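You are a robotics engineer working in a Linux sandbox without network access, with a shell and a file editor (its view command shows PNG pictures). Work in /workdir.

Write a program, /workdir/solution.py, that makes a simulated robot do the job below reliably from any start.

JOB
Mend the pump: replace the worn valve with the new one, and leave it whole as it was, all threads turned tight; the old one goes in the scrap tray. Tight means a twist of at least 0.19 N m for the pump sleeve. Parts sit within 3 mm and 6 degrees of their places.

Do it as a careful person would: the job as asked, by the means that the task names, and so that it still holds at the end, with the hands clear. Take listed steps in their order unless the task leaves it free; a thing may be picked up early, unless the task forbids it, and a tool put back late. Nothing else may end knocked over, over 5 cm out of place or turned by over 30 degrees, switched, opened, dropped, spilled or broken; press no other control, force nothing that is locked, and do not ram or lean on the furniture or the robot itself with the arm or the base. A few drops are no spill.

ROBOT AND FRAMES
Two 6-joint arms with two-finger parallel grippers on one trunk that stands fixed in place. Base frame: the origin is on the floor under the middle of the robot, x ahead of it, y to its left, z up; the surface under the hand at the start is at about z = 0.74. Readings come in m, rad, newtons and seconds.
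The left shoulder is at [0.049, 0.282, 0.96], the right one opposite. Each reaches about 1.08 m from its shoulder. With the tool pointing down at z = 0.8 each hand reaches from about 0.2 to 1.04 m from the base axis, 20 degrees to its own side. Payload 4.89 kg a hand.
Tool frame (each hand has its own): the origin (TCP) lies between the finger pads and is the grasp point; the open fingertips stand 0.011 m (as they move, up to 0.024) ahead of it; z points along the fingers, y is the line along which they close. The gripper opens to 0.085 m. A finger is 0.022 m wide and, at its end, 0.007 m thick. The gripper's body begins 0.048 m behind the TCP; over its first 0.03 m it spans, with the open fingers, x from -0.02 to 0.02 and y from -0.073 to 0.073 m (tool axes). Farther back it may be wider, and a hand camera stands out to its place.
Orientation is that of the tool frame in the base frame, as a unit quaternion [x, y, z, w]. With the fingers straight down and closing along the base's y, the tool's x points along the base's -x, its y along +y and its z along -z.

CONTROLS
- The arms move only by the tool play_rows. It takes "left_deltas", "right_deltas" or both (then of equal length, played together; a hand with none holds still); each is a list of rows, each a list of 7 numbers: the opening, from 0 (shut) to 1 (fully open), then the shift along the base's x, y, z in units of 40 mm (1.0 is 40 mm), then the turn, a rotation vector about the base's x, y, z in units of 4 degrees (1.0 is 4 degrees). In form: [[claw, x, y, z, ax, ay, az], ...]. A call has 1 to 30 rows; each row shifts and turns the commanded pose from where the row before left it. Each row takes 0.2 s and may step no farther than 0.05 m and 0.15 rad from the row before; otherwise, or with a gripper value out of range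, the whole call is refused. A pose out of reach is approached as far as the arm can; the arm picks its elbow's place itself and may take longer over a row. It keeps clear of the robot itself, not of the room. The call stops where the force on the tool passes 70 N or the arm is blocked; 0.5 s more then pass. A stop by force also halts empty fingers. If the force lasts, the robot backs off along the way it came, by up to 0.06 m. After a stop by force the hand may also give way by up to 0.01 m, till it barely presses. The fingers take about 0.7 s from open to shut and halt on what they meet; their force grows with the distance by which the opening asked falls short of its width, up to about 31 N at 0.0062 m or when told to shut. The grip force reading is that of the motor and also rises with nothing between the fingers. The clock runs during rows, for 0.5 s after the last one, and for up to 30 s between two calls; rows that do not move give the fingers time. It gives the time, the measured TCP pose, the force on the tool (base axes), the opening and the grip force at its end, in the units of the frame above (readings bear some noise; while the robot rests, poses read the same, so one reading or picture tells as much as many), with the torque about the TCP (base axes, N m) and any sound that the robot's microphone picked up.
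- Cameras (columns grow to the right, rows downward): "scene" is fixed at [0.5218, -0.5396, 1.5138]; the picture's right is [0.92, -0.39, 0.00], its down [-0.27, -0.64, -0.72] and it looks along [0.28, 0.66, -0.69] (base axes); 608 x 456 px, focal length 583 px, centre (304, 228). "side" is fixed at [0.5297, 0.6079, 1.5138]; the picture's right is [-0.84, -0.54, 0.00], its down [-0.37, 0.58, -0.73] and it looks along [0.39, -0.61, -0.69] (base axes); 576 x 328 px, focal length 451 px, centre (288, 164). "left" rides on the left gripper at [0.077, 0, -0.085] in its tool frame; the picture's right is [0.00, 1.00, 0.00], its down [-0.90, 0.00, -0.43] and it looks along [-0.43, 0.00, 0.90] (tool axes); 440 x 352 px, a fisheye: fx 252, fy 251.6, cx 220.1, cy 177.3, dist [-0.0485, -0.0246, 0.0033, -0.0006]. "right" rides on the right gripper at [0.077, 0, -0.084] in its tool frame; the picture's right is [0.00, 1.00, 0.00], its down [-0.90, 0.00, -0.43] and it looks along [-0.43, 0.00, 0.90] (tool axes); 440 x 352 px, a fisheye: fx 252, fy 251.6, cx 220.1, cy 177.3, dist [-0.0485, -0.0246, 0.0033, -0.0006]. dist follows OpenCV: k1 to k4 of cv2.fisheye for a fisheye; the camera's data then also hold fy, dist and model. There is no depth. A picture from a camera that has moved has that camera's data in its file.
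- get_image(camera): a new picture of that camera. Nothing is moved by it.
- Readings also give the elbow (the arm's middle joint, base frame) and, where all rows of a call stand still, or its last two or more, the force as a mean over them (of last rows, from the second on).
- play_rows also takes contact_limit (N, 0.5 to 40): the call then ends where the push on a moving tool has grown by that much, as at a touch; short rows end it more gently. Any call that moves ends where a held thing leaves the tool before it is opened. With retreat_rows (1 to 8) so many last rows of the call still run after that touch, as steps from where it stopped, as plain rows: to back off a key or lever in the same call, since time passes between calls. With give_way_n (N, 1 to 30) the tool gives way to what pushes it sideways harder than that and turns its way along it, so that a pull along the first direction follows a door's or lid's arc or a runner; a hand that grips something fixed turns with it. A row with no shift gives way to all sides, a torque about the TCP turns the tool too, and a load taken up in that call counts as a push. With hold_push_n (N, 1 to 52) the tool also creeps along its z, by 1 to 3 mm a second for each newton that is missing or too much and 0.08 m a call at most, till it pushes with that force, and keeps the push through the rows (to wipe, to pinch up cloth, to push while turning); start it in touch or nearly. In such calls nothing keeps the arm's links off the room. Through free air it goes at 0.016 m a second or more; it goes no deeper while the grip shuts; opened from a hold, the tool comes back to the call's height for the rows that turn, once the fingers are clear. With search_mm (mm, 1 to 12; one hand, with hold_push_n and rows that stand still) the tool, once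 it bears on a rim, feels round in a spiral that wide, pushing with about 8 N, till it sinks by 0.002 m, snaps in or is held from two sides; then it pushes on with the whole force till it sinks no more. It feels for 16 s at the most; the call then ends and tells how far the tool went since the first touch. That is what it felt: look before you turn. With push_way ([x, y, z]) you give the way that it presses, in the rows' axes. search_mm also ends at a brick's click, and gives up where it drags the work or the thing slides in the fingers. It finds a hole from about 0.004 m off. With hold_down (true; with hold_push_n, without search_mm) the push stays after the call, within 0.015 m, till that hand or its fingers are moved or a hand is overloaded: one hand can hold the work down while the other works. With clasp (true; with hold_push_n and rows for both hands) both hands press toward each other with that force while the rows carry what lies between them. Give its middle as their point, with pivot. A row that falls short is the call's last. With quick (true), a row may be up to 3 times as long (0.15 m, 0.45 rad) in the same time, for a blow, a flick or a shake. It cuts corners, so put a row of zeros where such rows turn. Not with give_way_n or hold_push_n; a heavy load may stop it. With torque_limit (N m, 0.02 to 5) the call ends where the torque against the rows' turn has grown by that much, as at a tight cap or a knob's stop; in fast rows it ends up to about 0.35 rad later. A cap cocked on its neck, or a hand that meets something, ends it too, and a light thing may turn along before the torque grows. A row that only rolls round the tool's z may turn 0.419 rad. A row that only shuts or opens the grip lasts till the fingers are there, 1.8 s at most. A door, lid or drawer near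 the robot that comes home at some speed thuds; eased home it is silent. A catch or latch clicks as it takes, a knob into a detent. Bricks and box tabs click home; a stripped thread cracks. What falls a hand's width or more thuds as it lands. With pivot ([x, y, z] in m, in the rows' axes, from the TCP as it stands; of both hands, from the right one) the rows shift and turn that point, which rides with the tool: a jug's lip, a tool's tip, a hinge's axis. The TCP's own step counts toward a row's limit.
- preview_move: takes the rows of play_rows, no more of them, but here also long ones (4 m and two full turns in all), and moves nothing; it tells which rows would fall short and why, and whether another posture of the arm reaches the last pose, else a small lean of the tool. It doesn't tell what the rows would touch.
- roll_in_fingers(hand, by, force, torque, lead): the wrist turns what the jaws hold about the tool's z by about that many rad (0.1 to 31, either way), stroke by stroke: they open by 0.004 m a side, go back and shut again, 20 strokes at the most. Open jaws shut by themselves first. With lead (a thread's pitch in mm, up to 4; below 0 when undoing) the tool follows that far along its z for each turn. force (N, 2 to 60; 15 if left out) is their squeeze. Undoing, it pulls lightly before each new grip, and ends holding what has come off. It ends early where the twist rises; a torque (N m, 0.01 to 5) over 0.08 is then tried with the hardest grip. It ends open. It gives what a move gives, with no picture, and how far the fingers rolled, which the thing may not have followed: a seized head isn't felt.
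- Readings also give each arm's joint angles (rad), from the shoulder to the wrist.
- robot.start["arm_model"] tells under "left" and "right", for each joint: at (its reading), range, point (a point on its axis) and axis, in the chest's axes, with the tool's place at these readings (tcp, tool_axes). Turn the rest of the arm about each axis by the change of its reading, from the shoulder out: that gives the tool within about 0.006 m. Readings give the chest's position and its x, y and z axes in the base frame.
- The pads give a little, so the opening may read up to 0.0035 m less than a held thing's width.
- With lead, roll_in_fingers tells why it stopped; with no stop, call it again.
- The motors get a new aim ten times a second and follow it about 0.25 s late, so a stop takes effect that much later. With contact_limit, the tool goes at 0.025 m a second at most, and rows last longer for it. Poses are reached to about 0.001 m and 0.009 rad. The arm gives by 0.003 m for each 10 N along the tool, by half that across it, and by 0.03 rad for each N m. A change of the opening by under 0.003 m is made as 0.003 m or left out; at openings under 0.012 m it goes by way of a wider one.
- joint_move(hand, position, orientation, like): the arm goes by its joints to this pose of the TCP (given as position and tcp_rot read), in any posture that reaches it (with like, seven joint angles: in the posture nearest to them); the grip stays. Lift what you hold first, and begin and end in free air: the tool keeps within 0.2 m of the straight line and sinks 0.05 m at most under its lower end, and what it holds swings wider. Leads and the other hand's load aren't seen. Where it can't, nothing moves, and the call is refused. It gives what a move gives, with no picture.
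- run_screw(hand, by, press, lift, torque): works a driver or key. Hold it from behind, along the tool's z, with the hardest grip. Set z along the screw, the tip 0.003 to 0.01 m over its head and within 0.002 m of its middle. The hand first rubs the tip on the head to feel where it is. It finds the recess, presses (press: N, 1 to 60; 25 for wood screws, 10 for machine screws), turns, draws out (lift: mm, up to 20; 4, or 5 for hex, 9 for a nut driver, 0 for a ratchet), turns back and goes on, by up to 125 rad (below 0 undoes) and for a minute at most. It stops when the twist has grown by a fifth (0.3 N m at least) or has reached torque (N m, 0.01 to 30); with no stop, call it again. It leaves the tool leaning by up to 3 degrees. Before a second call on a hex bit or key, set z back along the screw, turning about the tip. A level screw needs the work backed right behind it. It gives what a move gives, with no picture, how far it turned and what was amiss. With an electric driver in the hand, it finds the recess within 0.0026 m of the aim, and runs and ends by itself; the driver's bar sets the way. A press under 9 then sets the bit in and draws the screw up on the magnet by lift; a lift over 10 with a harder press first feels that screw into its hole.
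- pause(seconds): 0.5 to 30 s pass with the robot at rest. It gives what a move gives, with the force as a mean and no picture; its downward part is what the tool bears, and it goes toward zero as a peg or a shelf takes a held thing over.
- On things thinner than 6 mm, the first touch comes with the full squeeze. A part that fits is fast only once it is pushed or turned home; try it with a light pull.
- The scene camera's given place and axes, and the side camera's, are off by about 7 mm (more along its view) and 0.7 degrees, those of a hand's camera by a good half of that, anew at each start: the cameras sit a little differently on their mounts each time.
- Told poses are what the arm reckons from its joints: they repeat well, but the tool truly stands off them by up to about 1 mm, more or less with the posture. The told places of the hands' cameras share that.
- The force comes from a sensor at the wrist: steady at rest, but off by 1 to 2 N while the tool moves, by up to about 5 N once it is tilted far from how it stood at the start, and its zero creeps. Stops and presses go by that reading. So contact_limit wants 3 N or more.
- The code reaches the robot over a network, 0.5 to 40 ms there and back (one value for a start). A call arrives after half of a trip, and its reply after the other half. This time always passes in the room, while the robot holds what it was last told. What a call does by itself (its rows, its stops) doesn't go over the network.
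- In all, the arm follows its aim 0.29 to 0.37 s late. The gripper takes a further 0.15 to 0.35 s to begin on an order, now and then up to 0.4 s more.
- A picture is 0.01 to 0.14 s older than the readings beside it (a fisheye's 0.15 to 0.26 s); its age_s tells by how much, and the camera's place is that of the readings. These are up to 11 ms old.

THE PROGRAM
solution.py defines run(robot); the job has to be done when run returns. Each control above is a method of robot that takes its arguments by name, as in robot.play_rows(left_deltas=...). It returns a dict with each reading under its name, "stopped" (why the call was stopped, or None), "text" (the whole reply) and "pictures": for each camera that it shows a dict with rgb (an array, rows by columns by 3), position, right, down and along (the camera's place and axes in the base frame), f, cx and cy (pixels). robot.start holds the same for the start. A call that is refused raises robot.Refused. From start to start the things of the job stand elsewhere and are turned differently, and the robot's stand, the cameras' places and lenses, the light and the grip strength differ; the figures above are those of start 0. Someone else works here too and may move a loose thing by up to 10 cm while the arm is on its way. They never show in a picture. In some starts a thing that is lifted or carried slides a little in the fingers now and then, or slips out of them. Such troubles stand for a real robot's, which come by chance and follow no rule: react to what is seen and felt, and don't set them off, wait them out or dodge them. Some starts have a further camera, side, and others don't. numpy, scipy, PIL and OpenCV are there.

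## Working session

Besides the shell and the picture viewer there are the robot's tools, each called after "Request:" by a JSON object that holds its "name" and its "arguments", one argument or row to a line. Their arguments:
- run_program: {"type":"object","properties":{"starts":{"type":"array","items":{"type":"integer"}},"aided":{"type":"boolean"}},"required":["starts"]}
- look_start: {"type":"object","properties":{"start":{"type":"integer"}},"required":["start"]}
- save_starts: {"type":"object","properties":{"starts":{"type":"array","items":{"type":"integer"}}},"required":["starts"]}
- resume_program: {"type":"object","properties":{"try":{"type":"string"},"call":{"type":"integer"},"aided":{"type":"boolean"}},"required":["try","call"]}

Start 0 reads:
time_s: 0.0
left_position: [0.5024, 0.2488, 1.1418]
left_tcp_rot: [0.0, 1.0, 0.0, 0.0]
left_wrist_force: [0.0, 0.0, 0.0]
left_ft_torque: [0.0, 0.0, 0.0]
left_gripper_width: 0.0852
left_grip_force: 0.0
left_joint angles: [0.082, -0.087, 0.0, 1.658, 1.569, 1.571, 0.082]
left_elbow: [0.022, 0.4159, 1.383]
right_position: [0.5199, -0.2085, 1.0913]
right_tcp_rot: [0.0, 1.0, 0.0, 0.0]
right_wrist_force: [0.0, 0.0, 0.0]
right_ft_torque: [0.0, 0.0, 0.0]
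right_gripper_width: 0.0852
right_grip_force: 0.1
right_joint angles: [0.162, 0.0, 0.0, 1.703, 1.703, 1.571, 0.164]
right_elbow: [0.058, -0.413, 1.385]
chest position: [0.0, -0.0001, 0.96]
chest axes: [[1.0, -0.0002, 0.0], [0.0002, 1.0, 0.0], [0.0, 0.0, 1.0]]
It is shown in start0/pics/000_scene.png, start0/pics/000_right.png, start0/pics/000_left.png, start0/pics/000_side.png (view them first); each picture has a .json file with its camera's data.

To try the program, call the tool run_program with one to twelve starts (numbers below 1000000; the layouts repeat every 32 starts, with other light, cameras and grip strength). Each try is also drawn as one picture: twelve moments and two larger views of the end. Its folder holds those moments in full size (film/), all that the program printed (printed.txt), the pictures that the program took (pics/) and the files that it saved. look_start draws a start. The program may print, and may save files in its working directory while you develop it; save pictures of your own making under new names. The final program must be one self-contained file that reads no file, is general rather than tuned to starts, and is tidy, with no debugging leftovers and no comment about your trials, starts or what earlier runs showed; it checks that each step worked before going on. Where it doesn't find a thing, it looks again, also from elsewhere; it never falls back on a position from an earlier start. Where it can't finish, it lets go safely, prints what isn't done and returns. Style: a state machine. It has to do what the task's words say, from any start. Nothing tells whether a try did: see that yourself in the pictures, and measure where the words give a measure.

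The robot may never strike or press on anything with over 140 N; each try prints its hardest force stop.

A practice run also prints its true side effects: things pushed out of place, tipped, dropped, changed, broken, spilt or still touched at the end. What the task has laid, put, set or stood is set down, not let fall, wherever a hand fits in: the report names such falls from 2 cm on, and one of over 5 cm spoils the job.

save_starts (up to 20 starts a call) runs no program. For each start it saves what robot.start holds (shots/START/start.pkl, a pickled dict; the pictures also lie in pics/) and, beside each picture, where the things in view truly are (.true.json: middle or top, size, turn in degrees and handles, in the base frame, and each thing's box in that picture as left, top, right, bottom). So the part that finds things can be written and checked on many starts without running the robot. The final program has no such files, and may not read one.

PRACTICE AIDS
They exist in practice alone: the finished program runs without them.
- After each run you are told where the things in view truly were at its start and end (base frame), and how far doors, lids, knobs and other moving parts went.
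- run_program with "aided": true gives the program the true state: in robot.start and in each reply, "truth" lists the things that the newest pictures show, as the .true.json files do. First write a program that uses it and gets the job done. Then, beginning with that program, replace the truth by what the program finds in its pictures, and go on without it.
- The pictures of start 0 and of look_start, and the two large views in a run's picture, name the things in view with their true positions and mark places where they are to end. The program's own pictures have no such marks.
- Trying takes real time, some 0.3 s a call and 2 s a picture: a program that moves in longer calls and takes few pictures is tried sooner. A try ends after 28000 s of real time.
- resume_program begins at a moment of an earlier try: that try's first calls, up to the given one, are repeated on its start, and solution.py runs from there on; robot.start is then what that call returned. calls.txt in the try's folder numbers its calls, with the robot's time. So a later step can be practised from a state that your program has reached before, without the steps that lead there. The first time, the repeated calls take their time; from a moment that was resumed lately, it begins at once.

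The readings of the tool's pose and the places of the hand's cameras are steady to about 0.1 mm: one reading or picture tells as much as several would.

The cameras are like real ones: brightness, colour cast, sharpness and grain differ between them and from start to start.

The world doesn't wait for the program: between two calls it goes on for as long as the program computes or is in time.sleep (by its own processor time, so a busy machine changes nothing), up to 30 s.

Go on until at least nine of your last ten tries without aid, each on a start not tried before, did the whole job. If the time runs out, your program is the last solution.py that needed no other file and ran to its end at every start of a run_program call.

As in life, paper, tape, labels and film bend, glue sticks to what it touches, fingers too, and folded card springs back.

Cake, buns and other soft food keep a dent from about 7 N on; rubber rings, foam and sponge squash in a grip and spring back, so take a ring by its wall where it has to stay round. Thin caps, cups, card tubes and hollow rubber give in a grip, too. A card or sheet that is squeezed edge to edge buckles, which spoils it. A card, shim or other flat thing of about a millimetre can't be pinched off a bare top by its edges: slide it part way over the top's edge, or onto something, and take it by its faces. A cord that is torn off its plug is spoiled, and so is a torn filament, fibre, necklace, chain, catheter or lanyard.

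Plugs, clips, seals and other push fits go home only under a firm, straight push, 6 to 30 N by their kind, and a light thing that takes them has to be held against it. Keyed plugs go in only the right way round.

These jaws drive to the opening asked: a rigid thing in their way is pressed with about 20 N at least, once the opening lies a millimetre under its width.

```bash
cd /workdir; ls -laR . | head -50; for f in start0/pics/*.json; do echo $f; cat $f; echo; done; nproc; free -g; python3 -V
```

```text
.:
total 16
drwxr-xr-x  4 agent agent 4096 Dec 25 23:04 .
drwxr-xr-x 22 root  root  4096 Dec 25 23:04 ..
drwxr-xr-x  2 agent agent 4096 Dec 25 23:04 pics
drwxr-xr-x  3 agent agent 4096 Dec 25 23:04 start0

./pics:
total 8
drwxr-xr-x 2 agent agent 4096 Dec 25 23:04 .
drwxr-xr-x 4 agent agent 4096 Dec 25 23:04 ..

./start0:
total 12
drwxr-xr-x 3 agent agent 4096 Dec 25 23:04 .
drwxr-xr-x 4 agent agent 4096 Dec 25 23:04 ..
drwxr-xr-x 2 agent agent 4096 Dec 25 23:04 pics

./start0/pics:
total 1112
drwxr-xr-x 2 agent agent   4096 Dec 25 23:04 .
drwxr-xr-x 3 agent agent   4096 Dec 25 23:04 ..
-rw-r--r-- 1 agent agent    270 Jan  1  1970 000_left.json
-rw-r--r-- 1 agent agent 201037 Jan  1  1970 000_left.png
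-rw-r--r-- 1 agent agent    273 Jan  1  1970 000_right.json
-rw-r--r-- 1 agent agent 235489 Jan  1  1970 000_right.png
-rw-r--r-- 1 agent agent    196 Jan  1  1970 000_scene.json
-rw-r--r-- 1 agent agent 337426 Jan  1  1970 000_scene.png
-rw-r--r-- 1 agent agent    198 Jan  1  1970 000_side.json
-rw-r--r-- 1 agent agent 331103 Jan  1  1970 000_side.png
start0/pics/000_left.json
{"position": [0.4255, 0.2484, 1.2263], "right": [0.0011, 1.0, 0.0], "down": [0.9026, -0.001, 0.4306], "along": [0.4306, -0.0005, -0.9026], "f": 252.0, "cx": 220.1, "cy": 177.3, "fy": 251.6, "dist": [-0.0485, -0.0246, 0.0033, -0.0006], "model": "fisheye", "age_s": 0.175}
start0/pics/000_right.json
{"position": [0.4434, -0.2088, 1.1757], "right": [0.0014, 1.0, 0.001], "down": [0.9027, -0.0016, 0.4303], "along": [0.4303, 0.0003, -0.9027], "f": 252.0, "cx": 220.1, "cy": 177.3, "fy": 251.6, "dist": [-0.0485, -0.0246, 0.0033, -0.0006], "model": "fisheye", "age_s": 0.225}
start0/pics/000_scene.json
{"position": [0.5218, -0.5396, 1.5138], "right": [0.9205, -0.3909, 0.0], "down": [-0.2717, -0.6397, -0.719], "along": [0.281, 0.6618, -0.695], "f": 583.1, "cx": 304.0, "cy": 228.0, "age_s": 0.032}
start0/pics/000_side.json
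{"position": [0.5297, 0.6079, 1.5138], "right": [-0.8421, -0.5393, 0.0], "down": [-0.3697, 0.5773, -0.728], "along": [0.3926, -0.6131, -0.6855], "f": 450.6, "cx": 288.0, "cy": 164.0, "age_s": 0.031}
2
               total        used        free      shared  buff/cache   available
Mem:               3           0           3           0           0           3
Swap:              0           0           0
Python 3.13.15
```

View /workdir/start0/pics/000_scene.png

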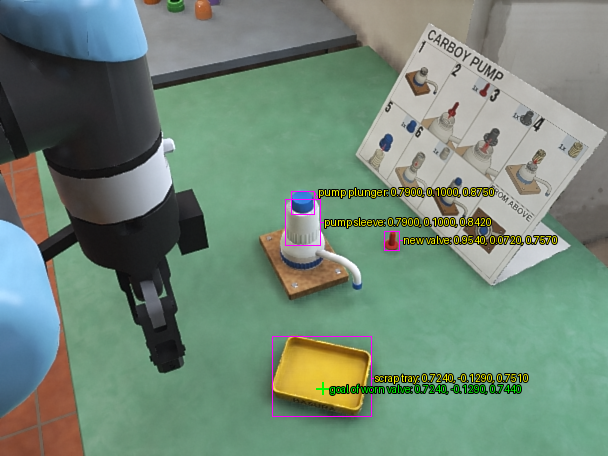

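View /workdir/start0/pics/000_right.png

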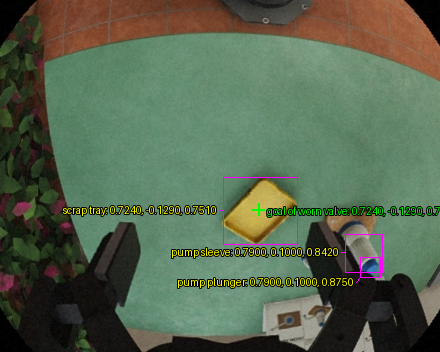

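View /workdir/start0/pics/000_left.png

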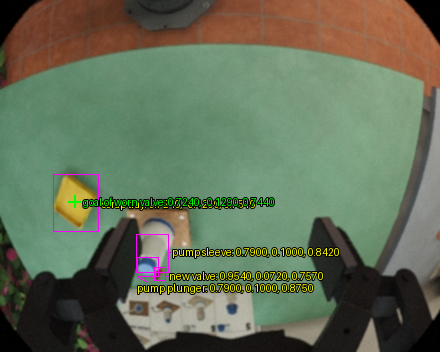

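View /workdir/start0/pics/000_side.png

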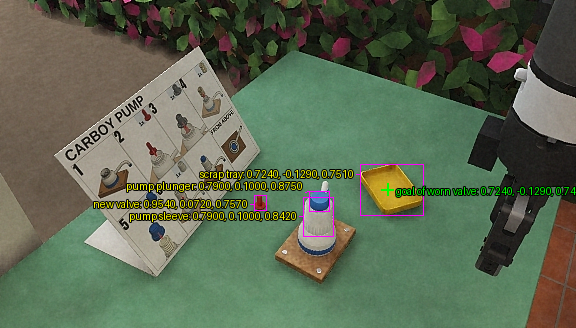

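Request:
{"name": "save_starts", "arguments": {
  "starts": [0,1,2,3,4,5,6,7,8,9,10,11,12,13,14,15]
}}

```text
shots/0: start.pkl, pics/000_scene.true.json, pics/000_right.true.json, pics/000_left.true.json, pics/000_side.true.json
shots/1: start.pkl, pics/000_scene.true.json, pics/000_right.true.json, pics/000_left.true.json, pics/000_side.true.json
shots/2: start.pkl, pics/000_scene.true.json, pics/000_right.true.json, pics/000_left.true.json, pics/000_side.true.json
shots/3: start.pkl, pics/000_scene.true.json, pics/000_right.true.json, pics/000_left.true.json, pics/000_side.true.json
shots/4: start.pkl, pics/000_scene.true.json, pics/000_right.true.json, pics/000_left.true.json, pics/000_side.true.json
shots/5: start.pkl, pics/000_scene.true.json, pics/000_right.true.json, pics/000_left.true.json, pics/000_side.true.json
shots/6: start.pkl, pics/000_scene.true.json, pics/000_right.true.json, pics/000_left.true.json, pics/000_side.true.json
shots/7: start.pkl, pics/000_scene.true.json, pics/000_right.true.json, pics/000_left.true.json, pics/000_side.true.json
shots/8: start.pkl, pics/000_scene.true.json, pics/000_right.true.json, pics/000_left.true.json, pics/000_side.true.json
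shots/9: start.pkl, pics/000_scene.true.json, pics/000_right.true.json, pics/000_left.true.json, pics/000_side.true.json
shots/10: start.pkl, pics/000_scene.true.json, pics/000_right.true.json, pics/000_left.true.json, pics/000_side.true.json
shots/11: start.pkl, pics/000_scene.true.json, pics/000_right.true.json, pics/000_left.true.json, pics/000_side.true.json
shots/12: start.pkl, pics/000_scene.true.json, pics/000_right.true.json, pics/000_left.true.json, pics/000_side.true.json
shots/13: start.pkl, pics/000_scene.true.json, pics/000_right.true.json, pics/000_left.true.json, pics/000_side.true.json
shots/14: start.pkl, pics/000_scene.true.json, pics/000_right.true.json, pics/000_left.true.json, pics/000_side.true.json
shots/15: start.pkl, pics/000_scene.true.json, pics/000_right.true.json, pics/000_left.true.json, pics/000_side.true.json
```

```bash
cd /workdir; ls -R shots/0; cat shots/0/pics/000_scene.true.json; echo; python3 -c "
import pickle
s=pickle.load(open('shots/0/start.pkl','rb'))
for k,v in s.items():
    if k!='pictures': print(k,':',v)
    else:
        for c,p in v.items(): print(c,{a:(b if a!='rgb' else b.shape) for a,b in p.items()})
"
```

```text
shots/0:
pics
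start.pkl

shots/0/pics:
000_left.json
000_left.png
000_left.true.json
000_right.json
000_right.png
000_right.true.json
000_scene.json
000_scene.png
000_scene.true.json
000_side.json
000_side.png
000_side.true.json
{"time_s": 0.0, "things": [{"name": "new valve", "centre": [0.954, 0.072, 0.757], "size": [0.026, 0.026, 0.034], "yaw": 80.0, "tilt": 0, "foot_top_z": [0.74, 0.774], "box": [384, 231, 399, 250]}, {"name": "pump plunger", "centre": [0.79, 0.1, 0.875], "size": [0.046, 0.046, 0.034], "yaw": -90.0, "tilt": 0, "foot_top_z": [0.858, 0.892], "box": [291, 191, 314, 214]}, {"name": "pump sleeve", "centre": [0.79, 0.1, 0.842], "size": [0.056, 0.056, 0.062], "yaw": -90.0, "tilt": 0, "foot_top_z": [0.811, 0.873], "box": [285, 199, 320, 245]}, {"name": "scrap tray", "top": [0.724, -0.129, 0.744], "size": [0.112, 0.082], "yaw": -38.0}, {"name": "scrap tray", "centre": [0.724, -0.129, 0.751], "size": [0.13, 0.1, 0.022], "yaw": -38.0, "tilt": 0, "foot_top_z": [0.74, 0.762], "box": [272, 336, 371, 416]}]}
stopped : None
text : time_s: 0.0
left_position: [0.5024, 0.2488, 1.1418]
left_tcp_rot: [0.0, 1.0, 0.0, 0.0]
left_wrist_force: [0.0, 0.0, 0.0]
left_ft_torque: [0.0, 0.0, 0.0]
left_gripper_width: 0.0852
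left_grip_force: 0.0
left_joint angles: [0.082, -0.087, 0.0, 1.658, 1.569, 1.571, 0.082]
left_elbow: [0.022, 0.4159, 1.383]
right_position: [0.5199, -0.2085, 1.0913]
right_tcp_rot: [0.0, 1.0, 0.0, 0.0]
right_wrist_force: [0.0, 0.0, 0.0]
right_ft_torque: [0.0, 0.0, 0.0]
right_gripper_width: 0.0852
right_grip_force: 0.1
right_joint angles: [0.162, 0.0, 0.0, 1.703, 1.703, 1.571, 0.164]
right_elbow: [0.058, -0.413, 1.385]
chest position: [0.0, -0.0001, 0.96]
chest axes: [[1.0, -0.0002, 0.0], [0.0002, 1.0, 0.0], [0.0, 0.0, 1.0]]
time_s : 0.0
left_position : [0.5024, 0.2488, 1.1418]
left_tcp_rot : [0.0, 1.0, 0.0, 0.0]
left_wrist_force : [0.0, 0.0, 0.0]
left_ft_torque : [0.0, 0.0, 0.0]
left_gripper_width : 0.0852
left_grip_force : 0.0
left_joint angles : [0.082, -0.087, 0.0, 1.658, 1.569, 1.571, 0.082]
left_elbow : [0.022, 0.4159, 1.383]
right_position : [0.5199, -0.2085, 1.0913]
right_tcp_rot : [0.0, 1.0, 0.0, 0.0]
right_wrist_force : [0.0, 0.0, 0.0]
right_ft_torque : [0.0, 0.0, 0.0]
right_gripper_width : 0.0852
right_grip_force : 0.1
right_joint angles : [0.162, 0.0, 0.0, 1.703, 1.703, 1.571, 0.164]
right_elbow : [0.058, -0.413, 1.385]
chest position : [0.0, -0.0001, 0.96]
chest axes : [[1.0, -0.0002, 0.0], [0.0002, 1.0, 0.0], [0.0, 0.0, 1.0]]
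scene {'position': array([ 0.5218, -0.5396,  1.5138]), 'right': array([ 0.9205, -0.3909,  0.    ]), 'down': array([-0.2717, -0.6397, -0.719 ]), 'along': array([ 0.281 ,  0.6618, -0.695 ]), 'f': 583.1, 'cx': 304.0, 'cy': 228.0, 'age_s': 0.032, 'rgb': (456, 608, 3)}
right {'position': array([ 0.4434, -0.2088,  1.1757]), 'right': array([0.0014, 1.    , 0.001 ]), 'down': array([ 0.9027, -0.0016,  0.4303]), 'along': array([ 4.303e-01,  3.000e-04, -9.027e-01]), 'f': 252.0, 'cx': 220.1, 'cy': 177.3, 'fy': 251.6, 'dist': array([-0.0485, -0.0246,  0.0033, -0.0006]), 'model': 'fisheye', 'age_s': 0.225, 'rgb': (352, 440, 3)}
left {'position': array([0.4255, 0.2484, 1.2263]), 'right': array([0.0011, 1.    , 0.    ]), 'down': array([ 0.9026, -0.001 ,  0.4306]), 'along': array([ 4.306e-01, -5.000e-04, -9.026e-01]), 'f': 252.0, 'cx': 220.1, 'cy': 177.3, 'fy': 251.6, 'dist': array([-0.0485, -0.0246,  0.0033, -0.0006]), 'model': 'fisheye', 'age_s': 0.175, 'rgb': (352, 440, 3)}
side {'position': array([0.5297, 0.6079, 1.5138]), 'right': array([-0.8421, -0.5393,  0.    ]), 'down': array([-0.3697,  0.5773, -0.728 ]), 'along': array([ 0.3926, -0.6131, -0.6855]), 'f': 450.6, 'cx': 288.0, 'cy': 164.0, 'age_s': 0.031, 'rgb': (328, 576, 3)}
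arm_model : {'left': {'at': [0.08203, -0.08814, 0.0, 1.65736, 1.56957, 1.57062, 0.08203], 'range': [[-2.96706, 2.96706], [-1.65806, 1.95477], [0.0, 0.0], [0.03491, 2.86234], [-1.15192, 4.76475], [-2.96706, 2.96706], [-3.05433, 3.05433]], 'point': [[0.06, 0.42, 0.0], [0.0487, 0.2825, 0.0], [0.0487, 0.2825, 0.0], [0.0222, 0.4161, 0.4234], [0.4128, 0.384, 0.4239], [0.4024, 0.2574, 0.4239], [0.5021, 0.2492, 0.3239]], 'axis': [[0.0, 0.0, -1.0], [0.0819, 0.9966, 0.0], [0.0, 0.0, 0.0], [0.0819, 0.9966, 0.0], [-0.0819, -0.9966, 0.0], [0.9966, -0.0819, 0.0002], [-0.0002, 0.0002, 1.0]], 'slides': [False, False, False, False, False, False, False], 'tcp': [0.5022, 0.2491, 0.1819], 'tool_axes': [[-1.0, 0.0001, -0.0002], [0.0001, 1.0, -0.0002], [0.0002, -0.0002, -1.0]]}, 'right': {'at': [0.16266, -0.0007, 0.0, 1.70379, 1.70344, 1.57045, 0.16319], 'range': [[-2.96706, 2.96706], [-1.65806, 1.95477], [0.0, 0.0], [0.03491, 2.86234], [-1.15192, 4.76475], [-2.96706, 2.96706], [-3.05433, 3.05433]], 'point': [[0.06, -0.42, 0.0], [0.0377, -0.2838, 0.0], [0.0377, -0.2838, 0.0], [0.0586, -0.4131, 0.425], [0.442, -0.3502, 0.3733], [0.4214, -0.2249, 0.3733], [0.5201, -0.2086, 0.2733]], 'axis': [[0.0, 0.0, 1.0], [-0.162, 0.9868, 0.0], [0.0, 0.0, 0.0], [-0.162, 0.9868, 0.0], [0.162, -0.9868, 0.0], [-0.9868, -0.162, -0.0003], [0.0002, 0.0005, -1.0]], 'slides': [False, False, False, False, False, False, False], 'tcp': [0.5202, -0.2086, 0.1313], 'tool_axes': [[-1.0, 0.0006, -0.0002], [0.0006, 1.0, 0.0005], [0.0002, 0.0005, -1.0]]}}
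```

Request:
{"name": "save_starts", "arguments": {
  "starts": [16,17,18,19,20,21,22,23,24,25,26,27,28,29,30,31]
}}

```text
shots/16: start.pkl, pics/000_scene.true.json, pics/000_right.true.json, pics/000_left.true.json, pics/000_side.true.json
shots/17: start.pkl, pics/000_scene.true.json, pics/000_right.true.json, pics/000_left.true.json, pics/000_side.true.json
shots/18: start.pkl, pics/000_scene.true.json, pics/000_right.true.json, pics/000_left.true.json, pics/000_side.true.json
shots/19: start.pkl, pics/000_scene.true.json, pics/000_right.true.json, pics/000_left.true.json, pics/000_side.true.json
shots/20: start.pkl, pics/000_scene.true.json, pics/000_right.true.json, pics/000_left.true.json, pics/000_side.true.json
shots/21: start.pkl, pics/000_scene.true.json, pics/000_right.true.json, pics/000_left.true.json, pics/000_side.true.json
shots/22: start.pkl, pics/000_scene.true.json, pics/000_right.true.json, pics/000_left.true.json, pics/000_side.true.json
shots/23: start.pkl, pics/000_scene.true.json, pics/000_right.true.json, pics/000_left.true.json, pics/000_side.true.json
shots/24: start.pkl, pics/000_scene.true.json, pics/000_right.true.json, pics/000_left.true.json, pics/000_side.true.json
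shots/25: start.pkl, pics/000_scene.true.json, pics/000_right.true.json, pics/000_left.true.json, pics/000_side.true.json
shots/26: start.pkl, pics/000_scene.true.json, pics/000_right.true.json, pics/000_left.true.json, pics/000_side.true.json
shots/27: start.pkl, pics/000_scene.true.json, pics/000_right.true.json, pics/000_left.true.json, pics/000_side.true.json
shots/28: start.pkl, pics/000_scene.true.json, pics/000_right.true.json, pics/000_left.true.json, pics/000_side.true.json
shots/29: start.pkl, pics/000_scene.true.json, pics/000_right.true.json, pics/000_left.true.json, pics/000_side.true.json
shots/30: start.pkl, pics/000_scene.true.json, pics/000_right.true.json, pics/000_left.true.json, pics/000_side.true.json
shots/31: start.pkl, pics/000_scene.true.json, pics/000_right.true.json, pics/000_left.true.json, pics/000_side.true.json
```

```bash
cd /workdir; mkdir -p dev view; cat > dev/tab.py <<'E'
import json,pickle,glob,numpy as np
from PIL import Image
for s in range(32):
    d={}
    for f in glob.glob(f'shots/{s}/pics/*.true.json'):
        for t in json.load(open(f))['things']:
            if 'centre' in t: d[t['name']]=t
    st=pickle.load(open(f'shots/{s}/start.pkl','rb'))
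    print(s, list(st['pictures']), st['left_position'],st['right_position'])
    for n,t in sorted(d.items()): print('    ',n,t['centre'],t['size'],t['yaw'],t['foot_top_z'])
for k in range(3):
    W=Image.new('RGB',(608*3,456*4))
    for i in range(12):
        s=k*12+i
        if s>31: break
        st=pickle.load(open(f'shots/{s}/start.pkl','rb'))
        W.paste(Image.fromarray(st['pictures']['scene']['rgb']),((i%3)*608,(i//3)*456))
    W.save(f'view/scenes{k}.png')
E
python3 dev/tab.py
```

```text
0 ['scene', 'right', 'left', 'side'] [0.5024, 0.2488, 1.1418] [0.5199, -0.2085, 1.0913]
     new valve [0.954, 0.072, 0.757] [0.026, 0.026, 0.034] 80.0 [0.74, 0.774]
     pump plunger [0.79, 0.1, 0.875] [0.046, 0.046, 0.034] -90.0 [0.858, 0.892]
     pump sleeve [0.79, 0.1, 0.842] [0.056, 0.056, 0.062] -90.0 [0.811, 0.873]
     scrap tray [0.724, -0.129, 0.751] [0.13, 0.1, 0.022] -38.0 [0.74, 0.762]
1 ['scene', 'right', 'left', 'side'] [0.5635, 0.3801, 1.0934] [0.5496, -0.1104, 1.1159]
     new valve [0.905, 0.194, 0.757] [0.026, 0.026, 0.034] -59.0 [0.74, 0.774]
     pump plunger [0.79, 0.2, 0.875] [0.046, 0.046, 0.034] -90.0 [0.858, 0.892]
     pump sleeve [0.79, 0.2, 0.842] [0.056, 0.056, 0.062] -90.0 [0.811, 0.873]
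     scrap tray [0.716, -0.038, 0.751] [0.13, 0.1, 0.022] -73.0 [0.74, 0.762]
2 ['scene', 'right', 'left', 'side'] [0.5168, 0.3213, 1.1494] [0.5959, -0.1943, 1.0726]
     new valve [0.894, 0.008, 0.757] [0.026, 0.026, 0.034] -131.0 [0.74, 0.774]
     pump plunger [0.79, 0.1, 0.875] [0.046, 0.046, 0.034] -90.0 [0.858, 0.892]
     pump sleeve [0.79, 0.1, 0.842] [0.056, 0.056, 0.062] -90.0 [0.811, 0.873]
     scrap tray [0.708, -0.167, 0.751] [0.13, 0.1, 0.022] -151.0 [0.74, 0.762]
3 ['scene', 'right', 'left', 'side'] [0.5992, 0.3653, 1.0851] [0.6147, -0.1596, 1.102]
     new valve [0.868, 0.222, 0.757] [0.026, 0.026, 0.034] -117.0 [0.74, 0.774]
     pump plunger [0.74, 0.2, 0.875] [0.046, 0.046, 0.034] -90.0 [0.858, 0.892]
     pump sleeve [0.74, 0.2, 0.842] [0.056, 0.056, 0.062] -90.0 [0.811, 0.873]
     scrap tray [0.792, -0.101, 0.751] [0.13, 0.1, 0.022] 0.0 [0.74, 0.762]
4 ['scene', 'right', 'left', 'side'] [0.5864, 0.4531, 1.0707] [0.5466, -0.1231, 1.0566]
     new valve [0.702, 0.113, 0.757] [0.026, 0.026, 0.034] -23.0 [0.74, 0.774]
     pump plunger [0.74, 0.25, 0.875] [0.046, 0.046, 0.034] -90.0 [0.858, 0.892]
     pump sleeve [0.74, 0.25, 0.842] [0.056, 0.056, 0.062] -90.0 [0.811, 0.873]
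5 ['scene', 'right', 'left', 'side'] [0.6363, 0.375, 1.1339] [0.4646, -0.0968, 1.153]
     new valve [0.834, 0.038, 0.757] [0.026, 0.026, 0.034] -4.0 [0.74, 0.774]
     pump plunger [0.89, 0.15, 0.875] [0.046, 0.046, 0.034] -90.0 [0.858, 0.892]
     pump sleeve [0.89, 0.15, 0.842] [0.056, 0.056, 0.062] -90.0 [0.811, 0.873]
6 ['scene', 'right', 'left', 'side'] [0.5989, 0.4598, 1.0817] [0.5423, -0.1406, 1.0491]
     new valve [0.791, 0.147, 0.757] [0.026, 0.026, 0.034] 50.0 [0.74, 0.774]
     pump plunger [0.84, 0.25, 0.875] [0.046, 0.046, 0.034] -90.0 [0.858, 0.892]
     pump sleeve [0.84, 0.25, 0.842] [0.056, 0.056, 0.062] -90.0 [0.811, 0.873]
7 ['scene', 'right', 'left', 'side'] [0.5143, 0.3563, 1.1568] [0.5346, -0.1678, 1.0801]
     new valve [0.909, 0.036, 0.757] [0.026, 0.026, 0.034] -31.0 [0.74, 0.774]
     pump plunger [0.79, 0.15, 0.875] [0.046, 0.046, 0.034] -90.0 [0.858, 0.892]
     pump sleeve [0.79, 0.15, 0.842] [0.056, 0.056, 0.062] -90.0 [0.811, 0.873]
     scrap tray [0.79, -0.117, 0.751] [0.13, 0.1, 0.022] -91.0 [0.74, 0.762]
8 ['scene', 'right', 'left', 'side'] [0.6287, 0.4361, 1.1011] [0.5382, -0.1531, 1.1037]
     new valve [0.735, 0.133, 0.757] [0.026, 0.026, 0.034] -101.0 [0.74, 0.774]
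     pump plunger [0.84, 0.2, 0.875] [0.046, 0.046, 0.034] -90.0 [0.858, 0.892]
     pump sleeve [0.84, 0.2, 0.842] [0.056, 0.056, 0.062] -90.0 [0.811, 0.873]
9 ['scene', 'right', 'left', 'side'] [0.6364, 0.4637, 1.1412] [0.5471, -0.1211, 1.0813]
     new valve [0.855, 0.18, 0.757] [0.026, 0.026, 0.034] 103.0 [0.74, 0.774]
     pump plunger [0.74, 0.15, 0.875] [0.046, 0.046, 0.034] -90.0 [0.858, 0.892]
     pump sleeve [0.74, 0.15, 0.842] [0.056, 0.056, 0.062] -90.0 [0.811, 0.873]
     scrap tray [0.787, -0.161, 0.751] [0.13, 0.1, 0.022] -97.0 [0.74, 0.762]
10 ['scene', 'right', 'left', 'side'] [0.6826, 0.3091, 1.0633] [0.6423, -0.2391, 1.1044]
     new valve [0.799, -0.006, 0.757] [0.026, 0.026, 0.034] 128.0 [0.74, 0.774]
     pump plunger [0.89, 0.15, 0.875] [0.046, 0.046, 0.034] -90.0 [0.858, 0.892]
     pump sleeve [0.89, 0.15, 0.842] [0.056, 0.056, 0.062] -90.0 [0.811, 0.873]
11 ['scene', 'right', 'left', 'side'] [0.5551, 0.3341, 1.0823] [0.6217, -0.2527, 1.0744]
     new valve [0.8, 0.074, 0.757] [0.026, 0.026, 0.034] 164.0 [0.74, 0.774]
     pump plunger [0.69, 0.1, 0.875] [0.046, 0.046, 0.034] -90.0 [0.858, 0.892]
     pump sleeve [0.69, 0.1, 0.842] [0.056, 0.056, 0.062] -90.0 [0.811, 0.873]
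     scrap tray [0.613, -0.092, 0.751] [0.13, 0.1, 0.022] 99.0 [0.74, 0.762]
12 ['scene', 'right', 'left', 'side'] [0.5334, 0.303, 1.1493] [0.5513, -0.1002, 1.1203]
     new valve [0.925, 0.027, 0.757] [0.026, 0.026, 0.034] 136.0 [0.74, 0.774]
     pump plunger [0.74, 0.2, 0.875] [0.046, 0.046, 0.034] -90.0 [0.858, 0.892]
     pump sleeve [0.74, 0.2, 0.842] [0.056, 0.056, 0.062] -90.0 [0.811, 0.873]
     scrap tray [0.712, -0.048, 0.751] [0.13, 0.1, 0.022] 91.0 [0.74, 0.762]
13 ['scene', 'right', 'left', 'side'] [0.5682, 0.3457, 1.1332] [0.5502, -0.2569, 1.086]
     new valve [0.95, 0.077, 0.757] [0.026, 0.026, 0.034] -101.0 [0.74, 0.774]
     pump plunger [0.79, 0.1, 0.875] [0.046, 0.046, 0.034] -90.0 [0.858, 0.892]
     pump sleeve [0.79, 0.1, 0.842] [0.056, 0.056, 0.062] -90.0 [0.811, 0.873]
     scrap tray [0.787, -0.213, 0.751] [0.13, 0.1, 0.022] 128.0 [0.74, 0.762]
14 ['scene', 'right', 'left', 'side'] [0.6136, 0.357, 1.1419] [0.5451, -0.1302, 1.1259]
     new valve [0.88, 0.119, 0.757] [0.026, 0.026, 0.034] -31.0 [0.74, 0.774]
     pump plunger [0.79, 0.2, 0.875] [0.046, 0.046, 0.034] -90.0 [0.858, 0.892]
     pump sleeve [0.79, 0.2, 0.842] [0.056, 0.056, 0.062] -90.0 [0.811, 0.873]
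15 ['scene', 'right', 'left', 'side'] [0.5492, 0.3053, 1.1304] [0.5386, -0.1562, 1.1538]
     new valve [0.952, -0.03, 0.757] [0.026, 0.026, 0.034] -161.0 [0.74, 0.774]
     pump plunger [0.84, 0.15, 0.875] [0.046, 0.046, 0.034] -90.0 [0.858, 0.892]
     pump sleeve [0.84, 0.15, 0.842] [0.056, 0.056, 0.062] -90.0 [0.811, 0.873]
16 ['scene', 'right', 'left', 'side'] [0.5159, 0.2199, 1.0708] [0.537, -0.1605, 1.1239]
     new valve [0.777, 0.0, 0.757] [0.026, 0.026, 0.034] -99.0 [0.74, 0.774]
     pump plunger [0.69, 0.1, 0.875] [0.046, 0.046, 0.034] -90.0 [0.858, 0.892]
     pump sleeve [0.69, 0.1, 0.842] [0.056, 0.056, 0.062] -90.0 [0.811, 0.873]
     scrap tray [0.655, -0.089, 0.751] [0.13, 0.1, 0.022] -107.0 [0.74, 0.762]
17 ['scene', 'right', 'left', 'side'] [0.5867, 0.2382, 1.0613] [0.5382, -0.1568, 1.111]
     new valve [0.882, 0.115, 0.757] [0.026, 0.026, 0.034] -113.0 [0.74, 0.774]
     pump plunger [0.79, 0.1, 0.875] [0.046, 0.046, 0.034] -90.0 [0.858, 0.892]
     pump sleeve [0.79, 0.1, 0.842] [0.056, 0.056, 0.062] -90.0 [0.811, 0.873]
18 ['scene', 'right', 'left', 'side'] [0.474, 0.004, 1.1112] [0.5692, -0.4987, 1.0893]
     new valve [0.739, -0.224, 0.757] [0.026, 0.026, 0.034] 111.0 [0.74, 0.774]
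     pump leaflet [0.583, -0.326, 0.873] [0.42, 0.193, 0.265] 92.0 [0.74, 1.005]
     pump plunger [0.81, -0.3, 0.875] [0.046, 0.046, 0.034] 90.0 [0.858, 0.892]
     pump sleeve [0.81, -0.3, 0.842] [0.056, 0.056, 0.062] 90.0 [0.811, 0.873]
19 ['scene', 'right', 'left', 'side'] [0.5083, 0.2358, 1.147] [0.5355, -0.1641, 1.0543]
     new valve [0.973, -0.003, 0.757] [0.026, 0.026, 0.034] -115.0 [0.74, 0.774]
     pump plunger [0.79, 0.1, 0.875] [0.046, 0.046, 0.034] -90.0 [0.858, 0.892]
     pump sleeve [0.79, 0.1, 0.842] [0.056, 0.056, 0.062] -90.0 [0.811, 0.873]
     scrap tray [0.771, -0.166, 0.751] [0.13, 0.1, 0.022] -28.0 [0.74, 0.762]
20 ['scene', 'right', 'left', 'side'] [0.6474, 0.4291, 1.0574] [0.5552, -0.0738, 1.0749]
     new valve [0.912, 0.046, 0.757] [0.026, 0.026, 0.034] 67.0 [0.74, 0.774]
     pump plunger [0.84, 0.2, 0.875] [0.046, 0.046, 0.034] -90.0 [0.858, 0.892]
     pump sleeve [0.84, 0.2, 0.842] [0.056, 0.056, 0.062] -90.0 [0.811, 0.873]
     scrap tray [0.813, 0.035, 0.751] [0.13, 0.1, 0.022] 102.0 [0.74, 0.762]
21 ['scene', 'right', 'left', 'side'] [0.5662, 0.2662, 1.0995] [0.5454, -0.2876, 1.1467]
     new valve [0.896, -0.187, 0.757] [0.026, 0.026, 0.034] -27.0 [0.74, 0.774]
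     pump plunger [0.79, 0.05, 0.875] [0.046, 0.046, 0.034] -90.0 [0.858, 0.892]
     pump sleeve [0.79, 0.05, 0.842] [0.056, 0.056, 0.062] -90.0 [0.811, 0.873]
22 ['scene', 'right', 'left', 'side'] [0.5745, 0.2076, 1.1322] [0.6374, -0.2492, 1.0619]
     new valve [0.855, -0.123, 0.757] [0.026, 0.026, 0.034] -22.0 [0.74, 0.774]
     pump plunger [0.79, 0.05, 0.875] [0.046, 0.046, 0.034] -90.0 [0.858, 0.892]
     pump sleeve [0.79, 0.05, 0.842] [0.056, 0.056, 0.062] -90.0 [0.811, 0.873]
     scrap tray [0.699, -0.12, 0.751] [0.13, 0.1, 0.022] 159.0 [0.74, 0.762]
23 ['scene', 'right', 'left', 'side'] [0.5652, 0.3243, 1.0556] [0.6201, -0.2063, 1.0618]
     new valve [0.831, 0.114, 0.757] [0.026, 0.026, 0.034] 79.0 [0.74, 0.774]
     pump plunger [0.69, 0.1, 0.875] [0.046, 0.046, 0.034] -90.0 [0.858, 0.892]
     pump sleeve [0.69, 0.1, 0.842] [0.056, 0.056, 0.062] -90.0 [0.811, 0.873]
     scrap tray [0.876, -0.133, 0.751] [0.13, 0.1, 0.022] 81.0 [0.74, 0.762]
24 ['scene', 'right', 'left', 'side'] [0.5914, 0.2684, 1.1295] [0.5434, -0.1361, 1.1023]
     new valve [0.628, 0.105, 0.757] [0.026, 0.026, 0.034] 100.0 [0.74, 0.774]
     pump plunger [0.74, 0.15, 0.875] [0.046, 0.046, 0.034] -90.0 [0.858, 0.892]
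     pump sleeve [0.74, 0.15, 0.842] [0.056, 0.056, 0.062] -90.0 [0.811, 0.873]
25 ['scene', 'right', 'left', 'side'] [0.5382, 0.2765, 1.1165] [0.5537, -0.0871, 1.0678]
     new valve [0.903, 0.144, 0.757] [0.026, 0.026, 0.034] -30.0 [0.74, 0.774]
     pump plunger [0.79, 0.15, 0.875] [0.046, 0.046, 0.034] -90.0 [0.858, 0.892]
     pump sleeve [0.79, 0.15, 0.842] [0.056, 0.056, 0.062] -90.0 [0.811, 0.873]
     scrap tray [0.818, -0.041, 0.751] [0.13, 0.1, 0.022] 3.0 [0.74, 0.762]
26 ['scene', 'right', 'left', 'side'] [0.5768, 0.4658, 1.0872] [0.5484, -0.1138, 1.1366]
     new valve [0.906, 0.241, 0.757] [0.026, 0.026, 0.034] 108.0 [0.74, 0.774]
     pump plunger [0.79, 0.2, 0.875] [0.046, 0.046, 0.034] -90.0 [0.858, 0.892]
     pump sleeve [0.79, 0.2, 0.842] [0.056, 0.056, 0.062] -90.0 [0.811, 0.873]
27 ['scene', 'right', 'left', 'side'] [0.6285, 0.5076, 1.0745] [0.545, -0.1287, 1.1049]
     new valve [0.79, 0.129, 0.757] [0.026, 0.026, 0.034] -29.0 [0.74, 0.774]
     pump plunger [0.79, 0.25, 0.875] [0.046, 0.046, 0.034] -90.0 [0.858, 0.892]
     pump sleeve [0.79, 0.25, 0.842] [0.056, 0.056, 0.062] -90.0 [0.811, 0.873]
     scrap tray [0.776, 0.003, 0.751] [0.13, 0.1, 0.022] 141.0 [0.74, 0.762]
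28 ['scene', 'right', 'left', 'side'] [0.6652, 0.4543, 1.0574] [0.5457, -0.1286, 1.0908]
     new valve [0.801, 0.088, 0.757] [0.026, 0.026, 0.034] -49.0 [0.74, 0.774]
     pump plunger [0.89, 0.2, 0.875] [0.046, 0.046, 0.034] -90.0 [0.858, 0.892]
     pump sleeve [0.89, 0.2, 0.842] [0.056, 0.056, 0.062] -90.0 [0.811, 0.873]
29 ['scene', 'right', 'left', 'side'] [0.4952, 0.2625, 1.0989] [0.5338, -0.1719, 1.0594]
     new valve [0.806, 0.113, 0.757] [0.026, 0.026, 0.034] -13.0 [0.74, 0.774]
     pump plunger [0.89, 0.2, 0.875] [0.046, 0.046, 0.034] -90.0 [0.858, 0.892]
     pump sleeve [0.89, 0.2, 0.842] [0.056, 0.056, 0.062] -90.0 [0.811, 0.873]
30 ['scene', 'right', 'left', 'side'] [0.6311, 0.434, 1.0591] [0.5538, -0.088, 1.1031]
     new valve [0.715, 0.284, 0.757] [0.026, 0.026, 0.034] 141.0 [0.74, 0.774]
     pump plunger [0.79, 0.2, 0.875] [0.046, 0.046, 0.034] -90.0 [0.858, 0.892]
     pump sleeve [0.79, 0.2, 0.842] [0.056, 0.056, 0.062] -90.0 [0.811, 0.873]
31 ['scene', 'right', 'left', 'side'] [0.6065, 0.3356, 1.1151] [0.5765, -0.2857, 1.0739]
     new valve [0.794, -0.186, 0.757] [0.026, 0.026, 0.034] -31.0 [0.74, 0.774]
     pump plunger [0.84, 0.1, 0.875] [0.046, 0.046, 0.034] -90.0 [0.858, 0.892]
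     pump sleeve [0.84, 0.1, 0.842] [0.056, 0.056, 0.062] -90.0 [0.811, 0.873]
```

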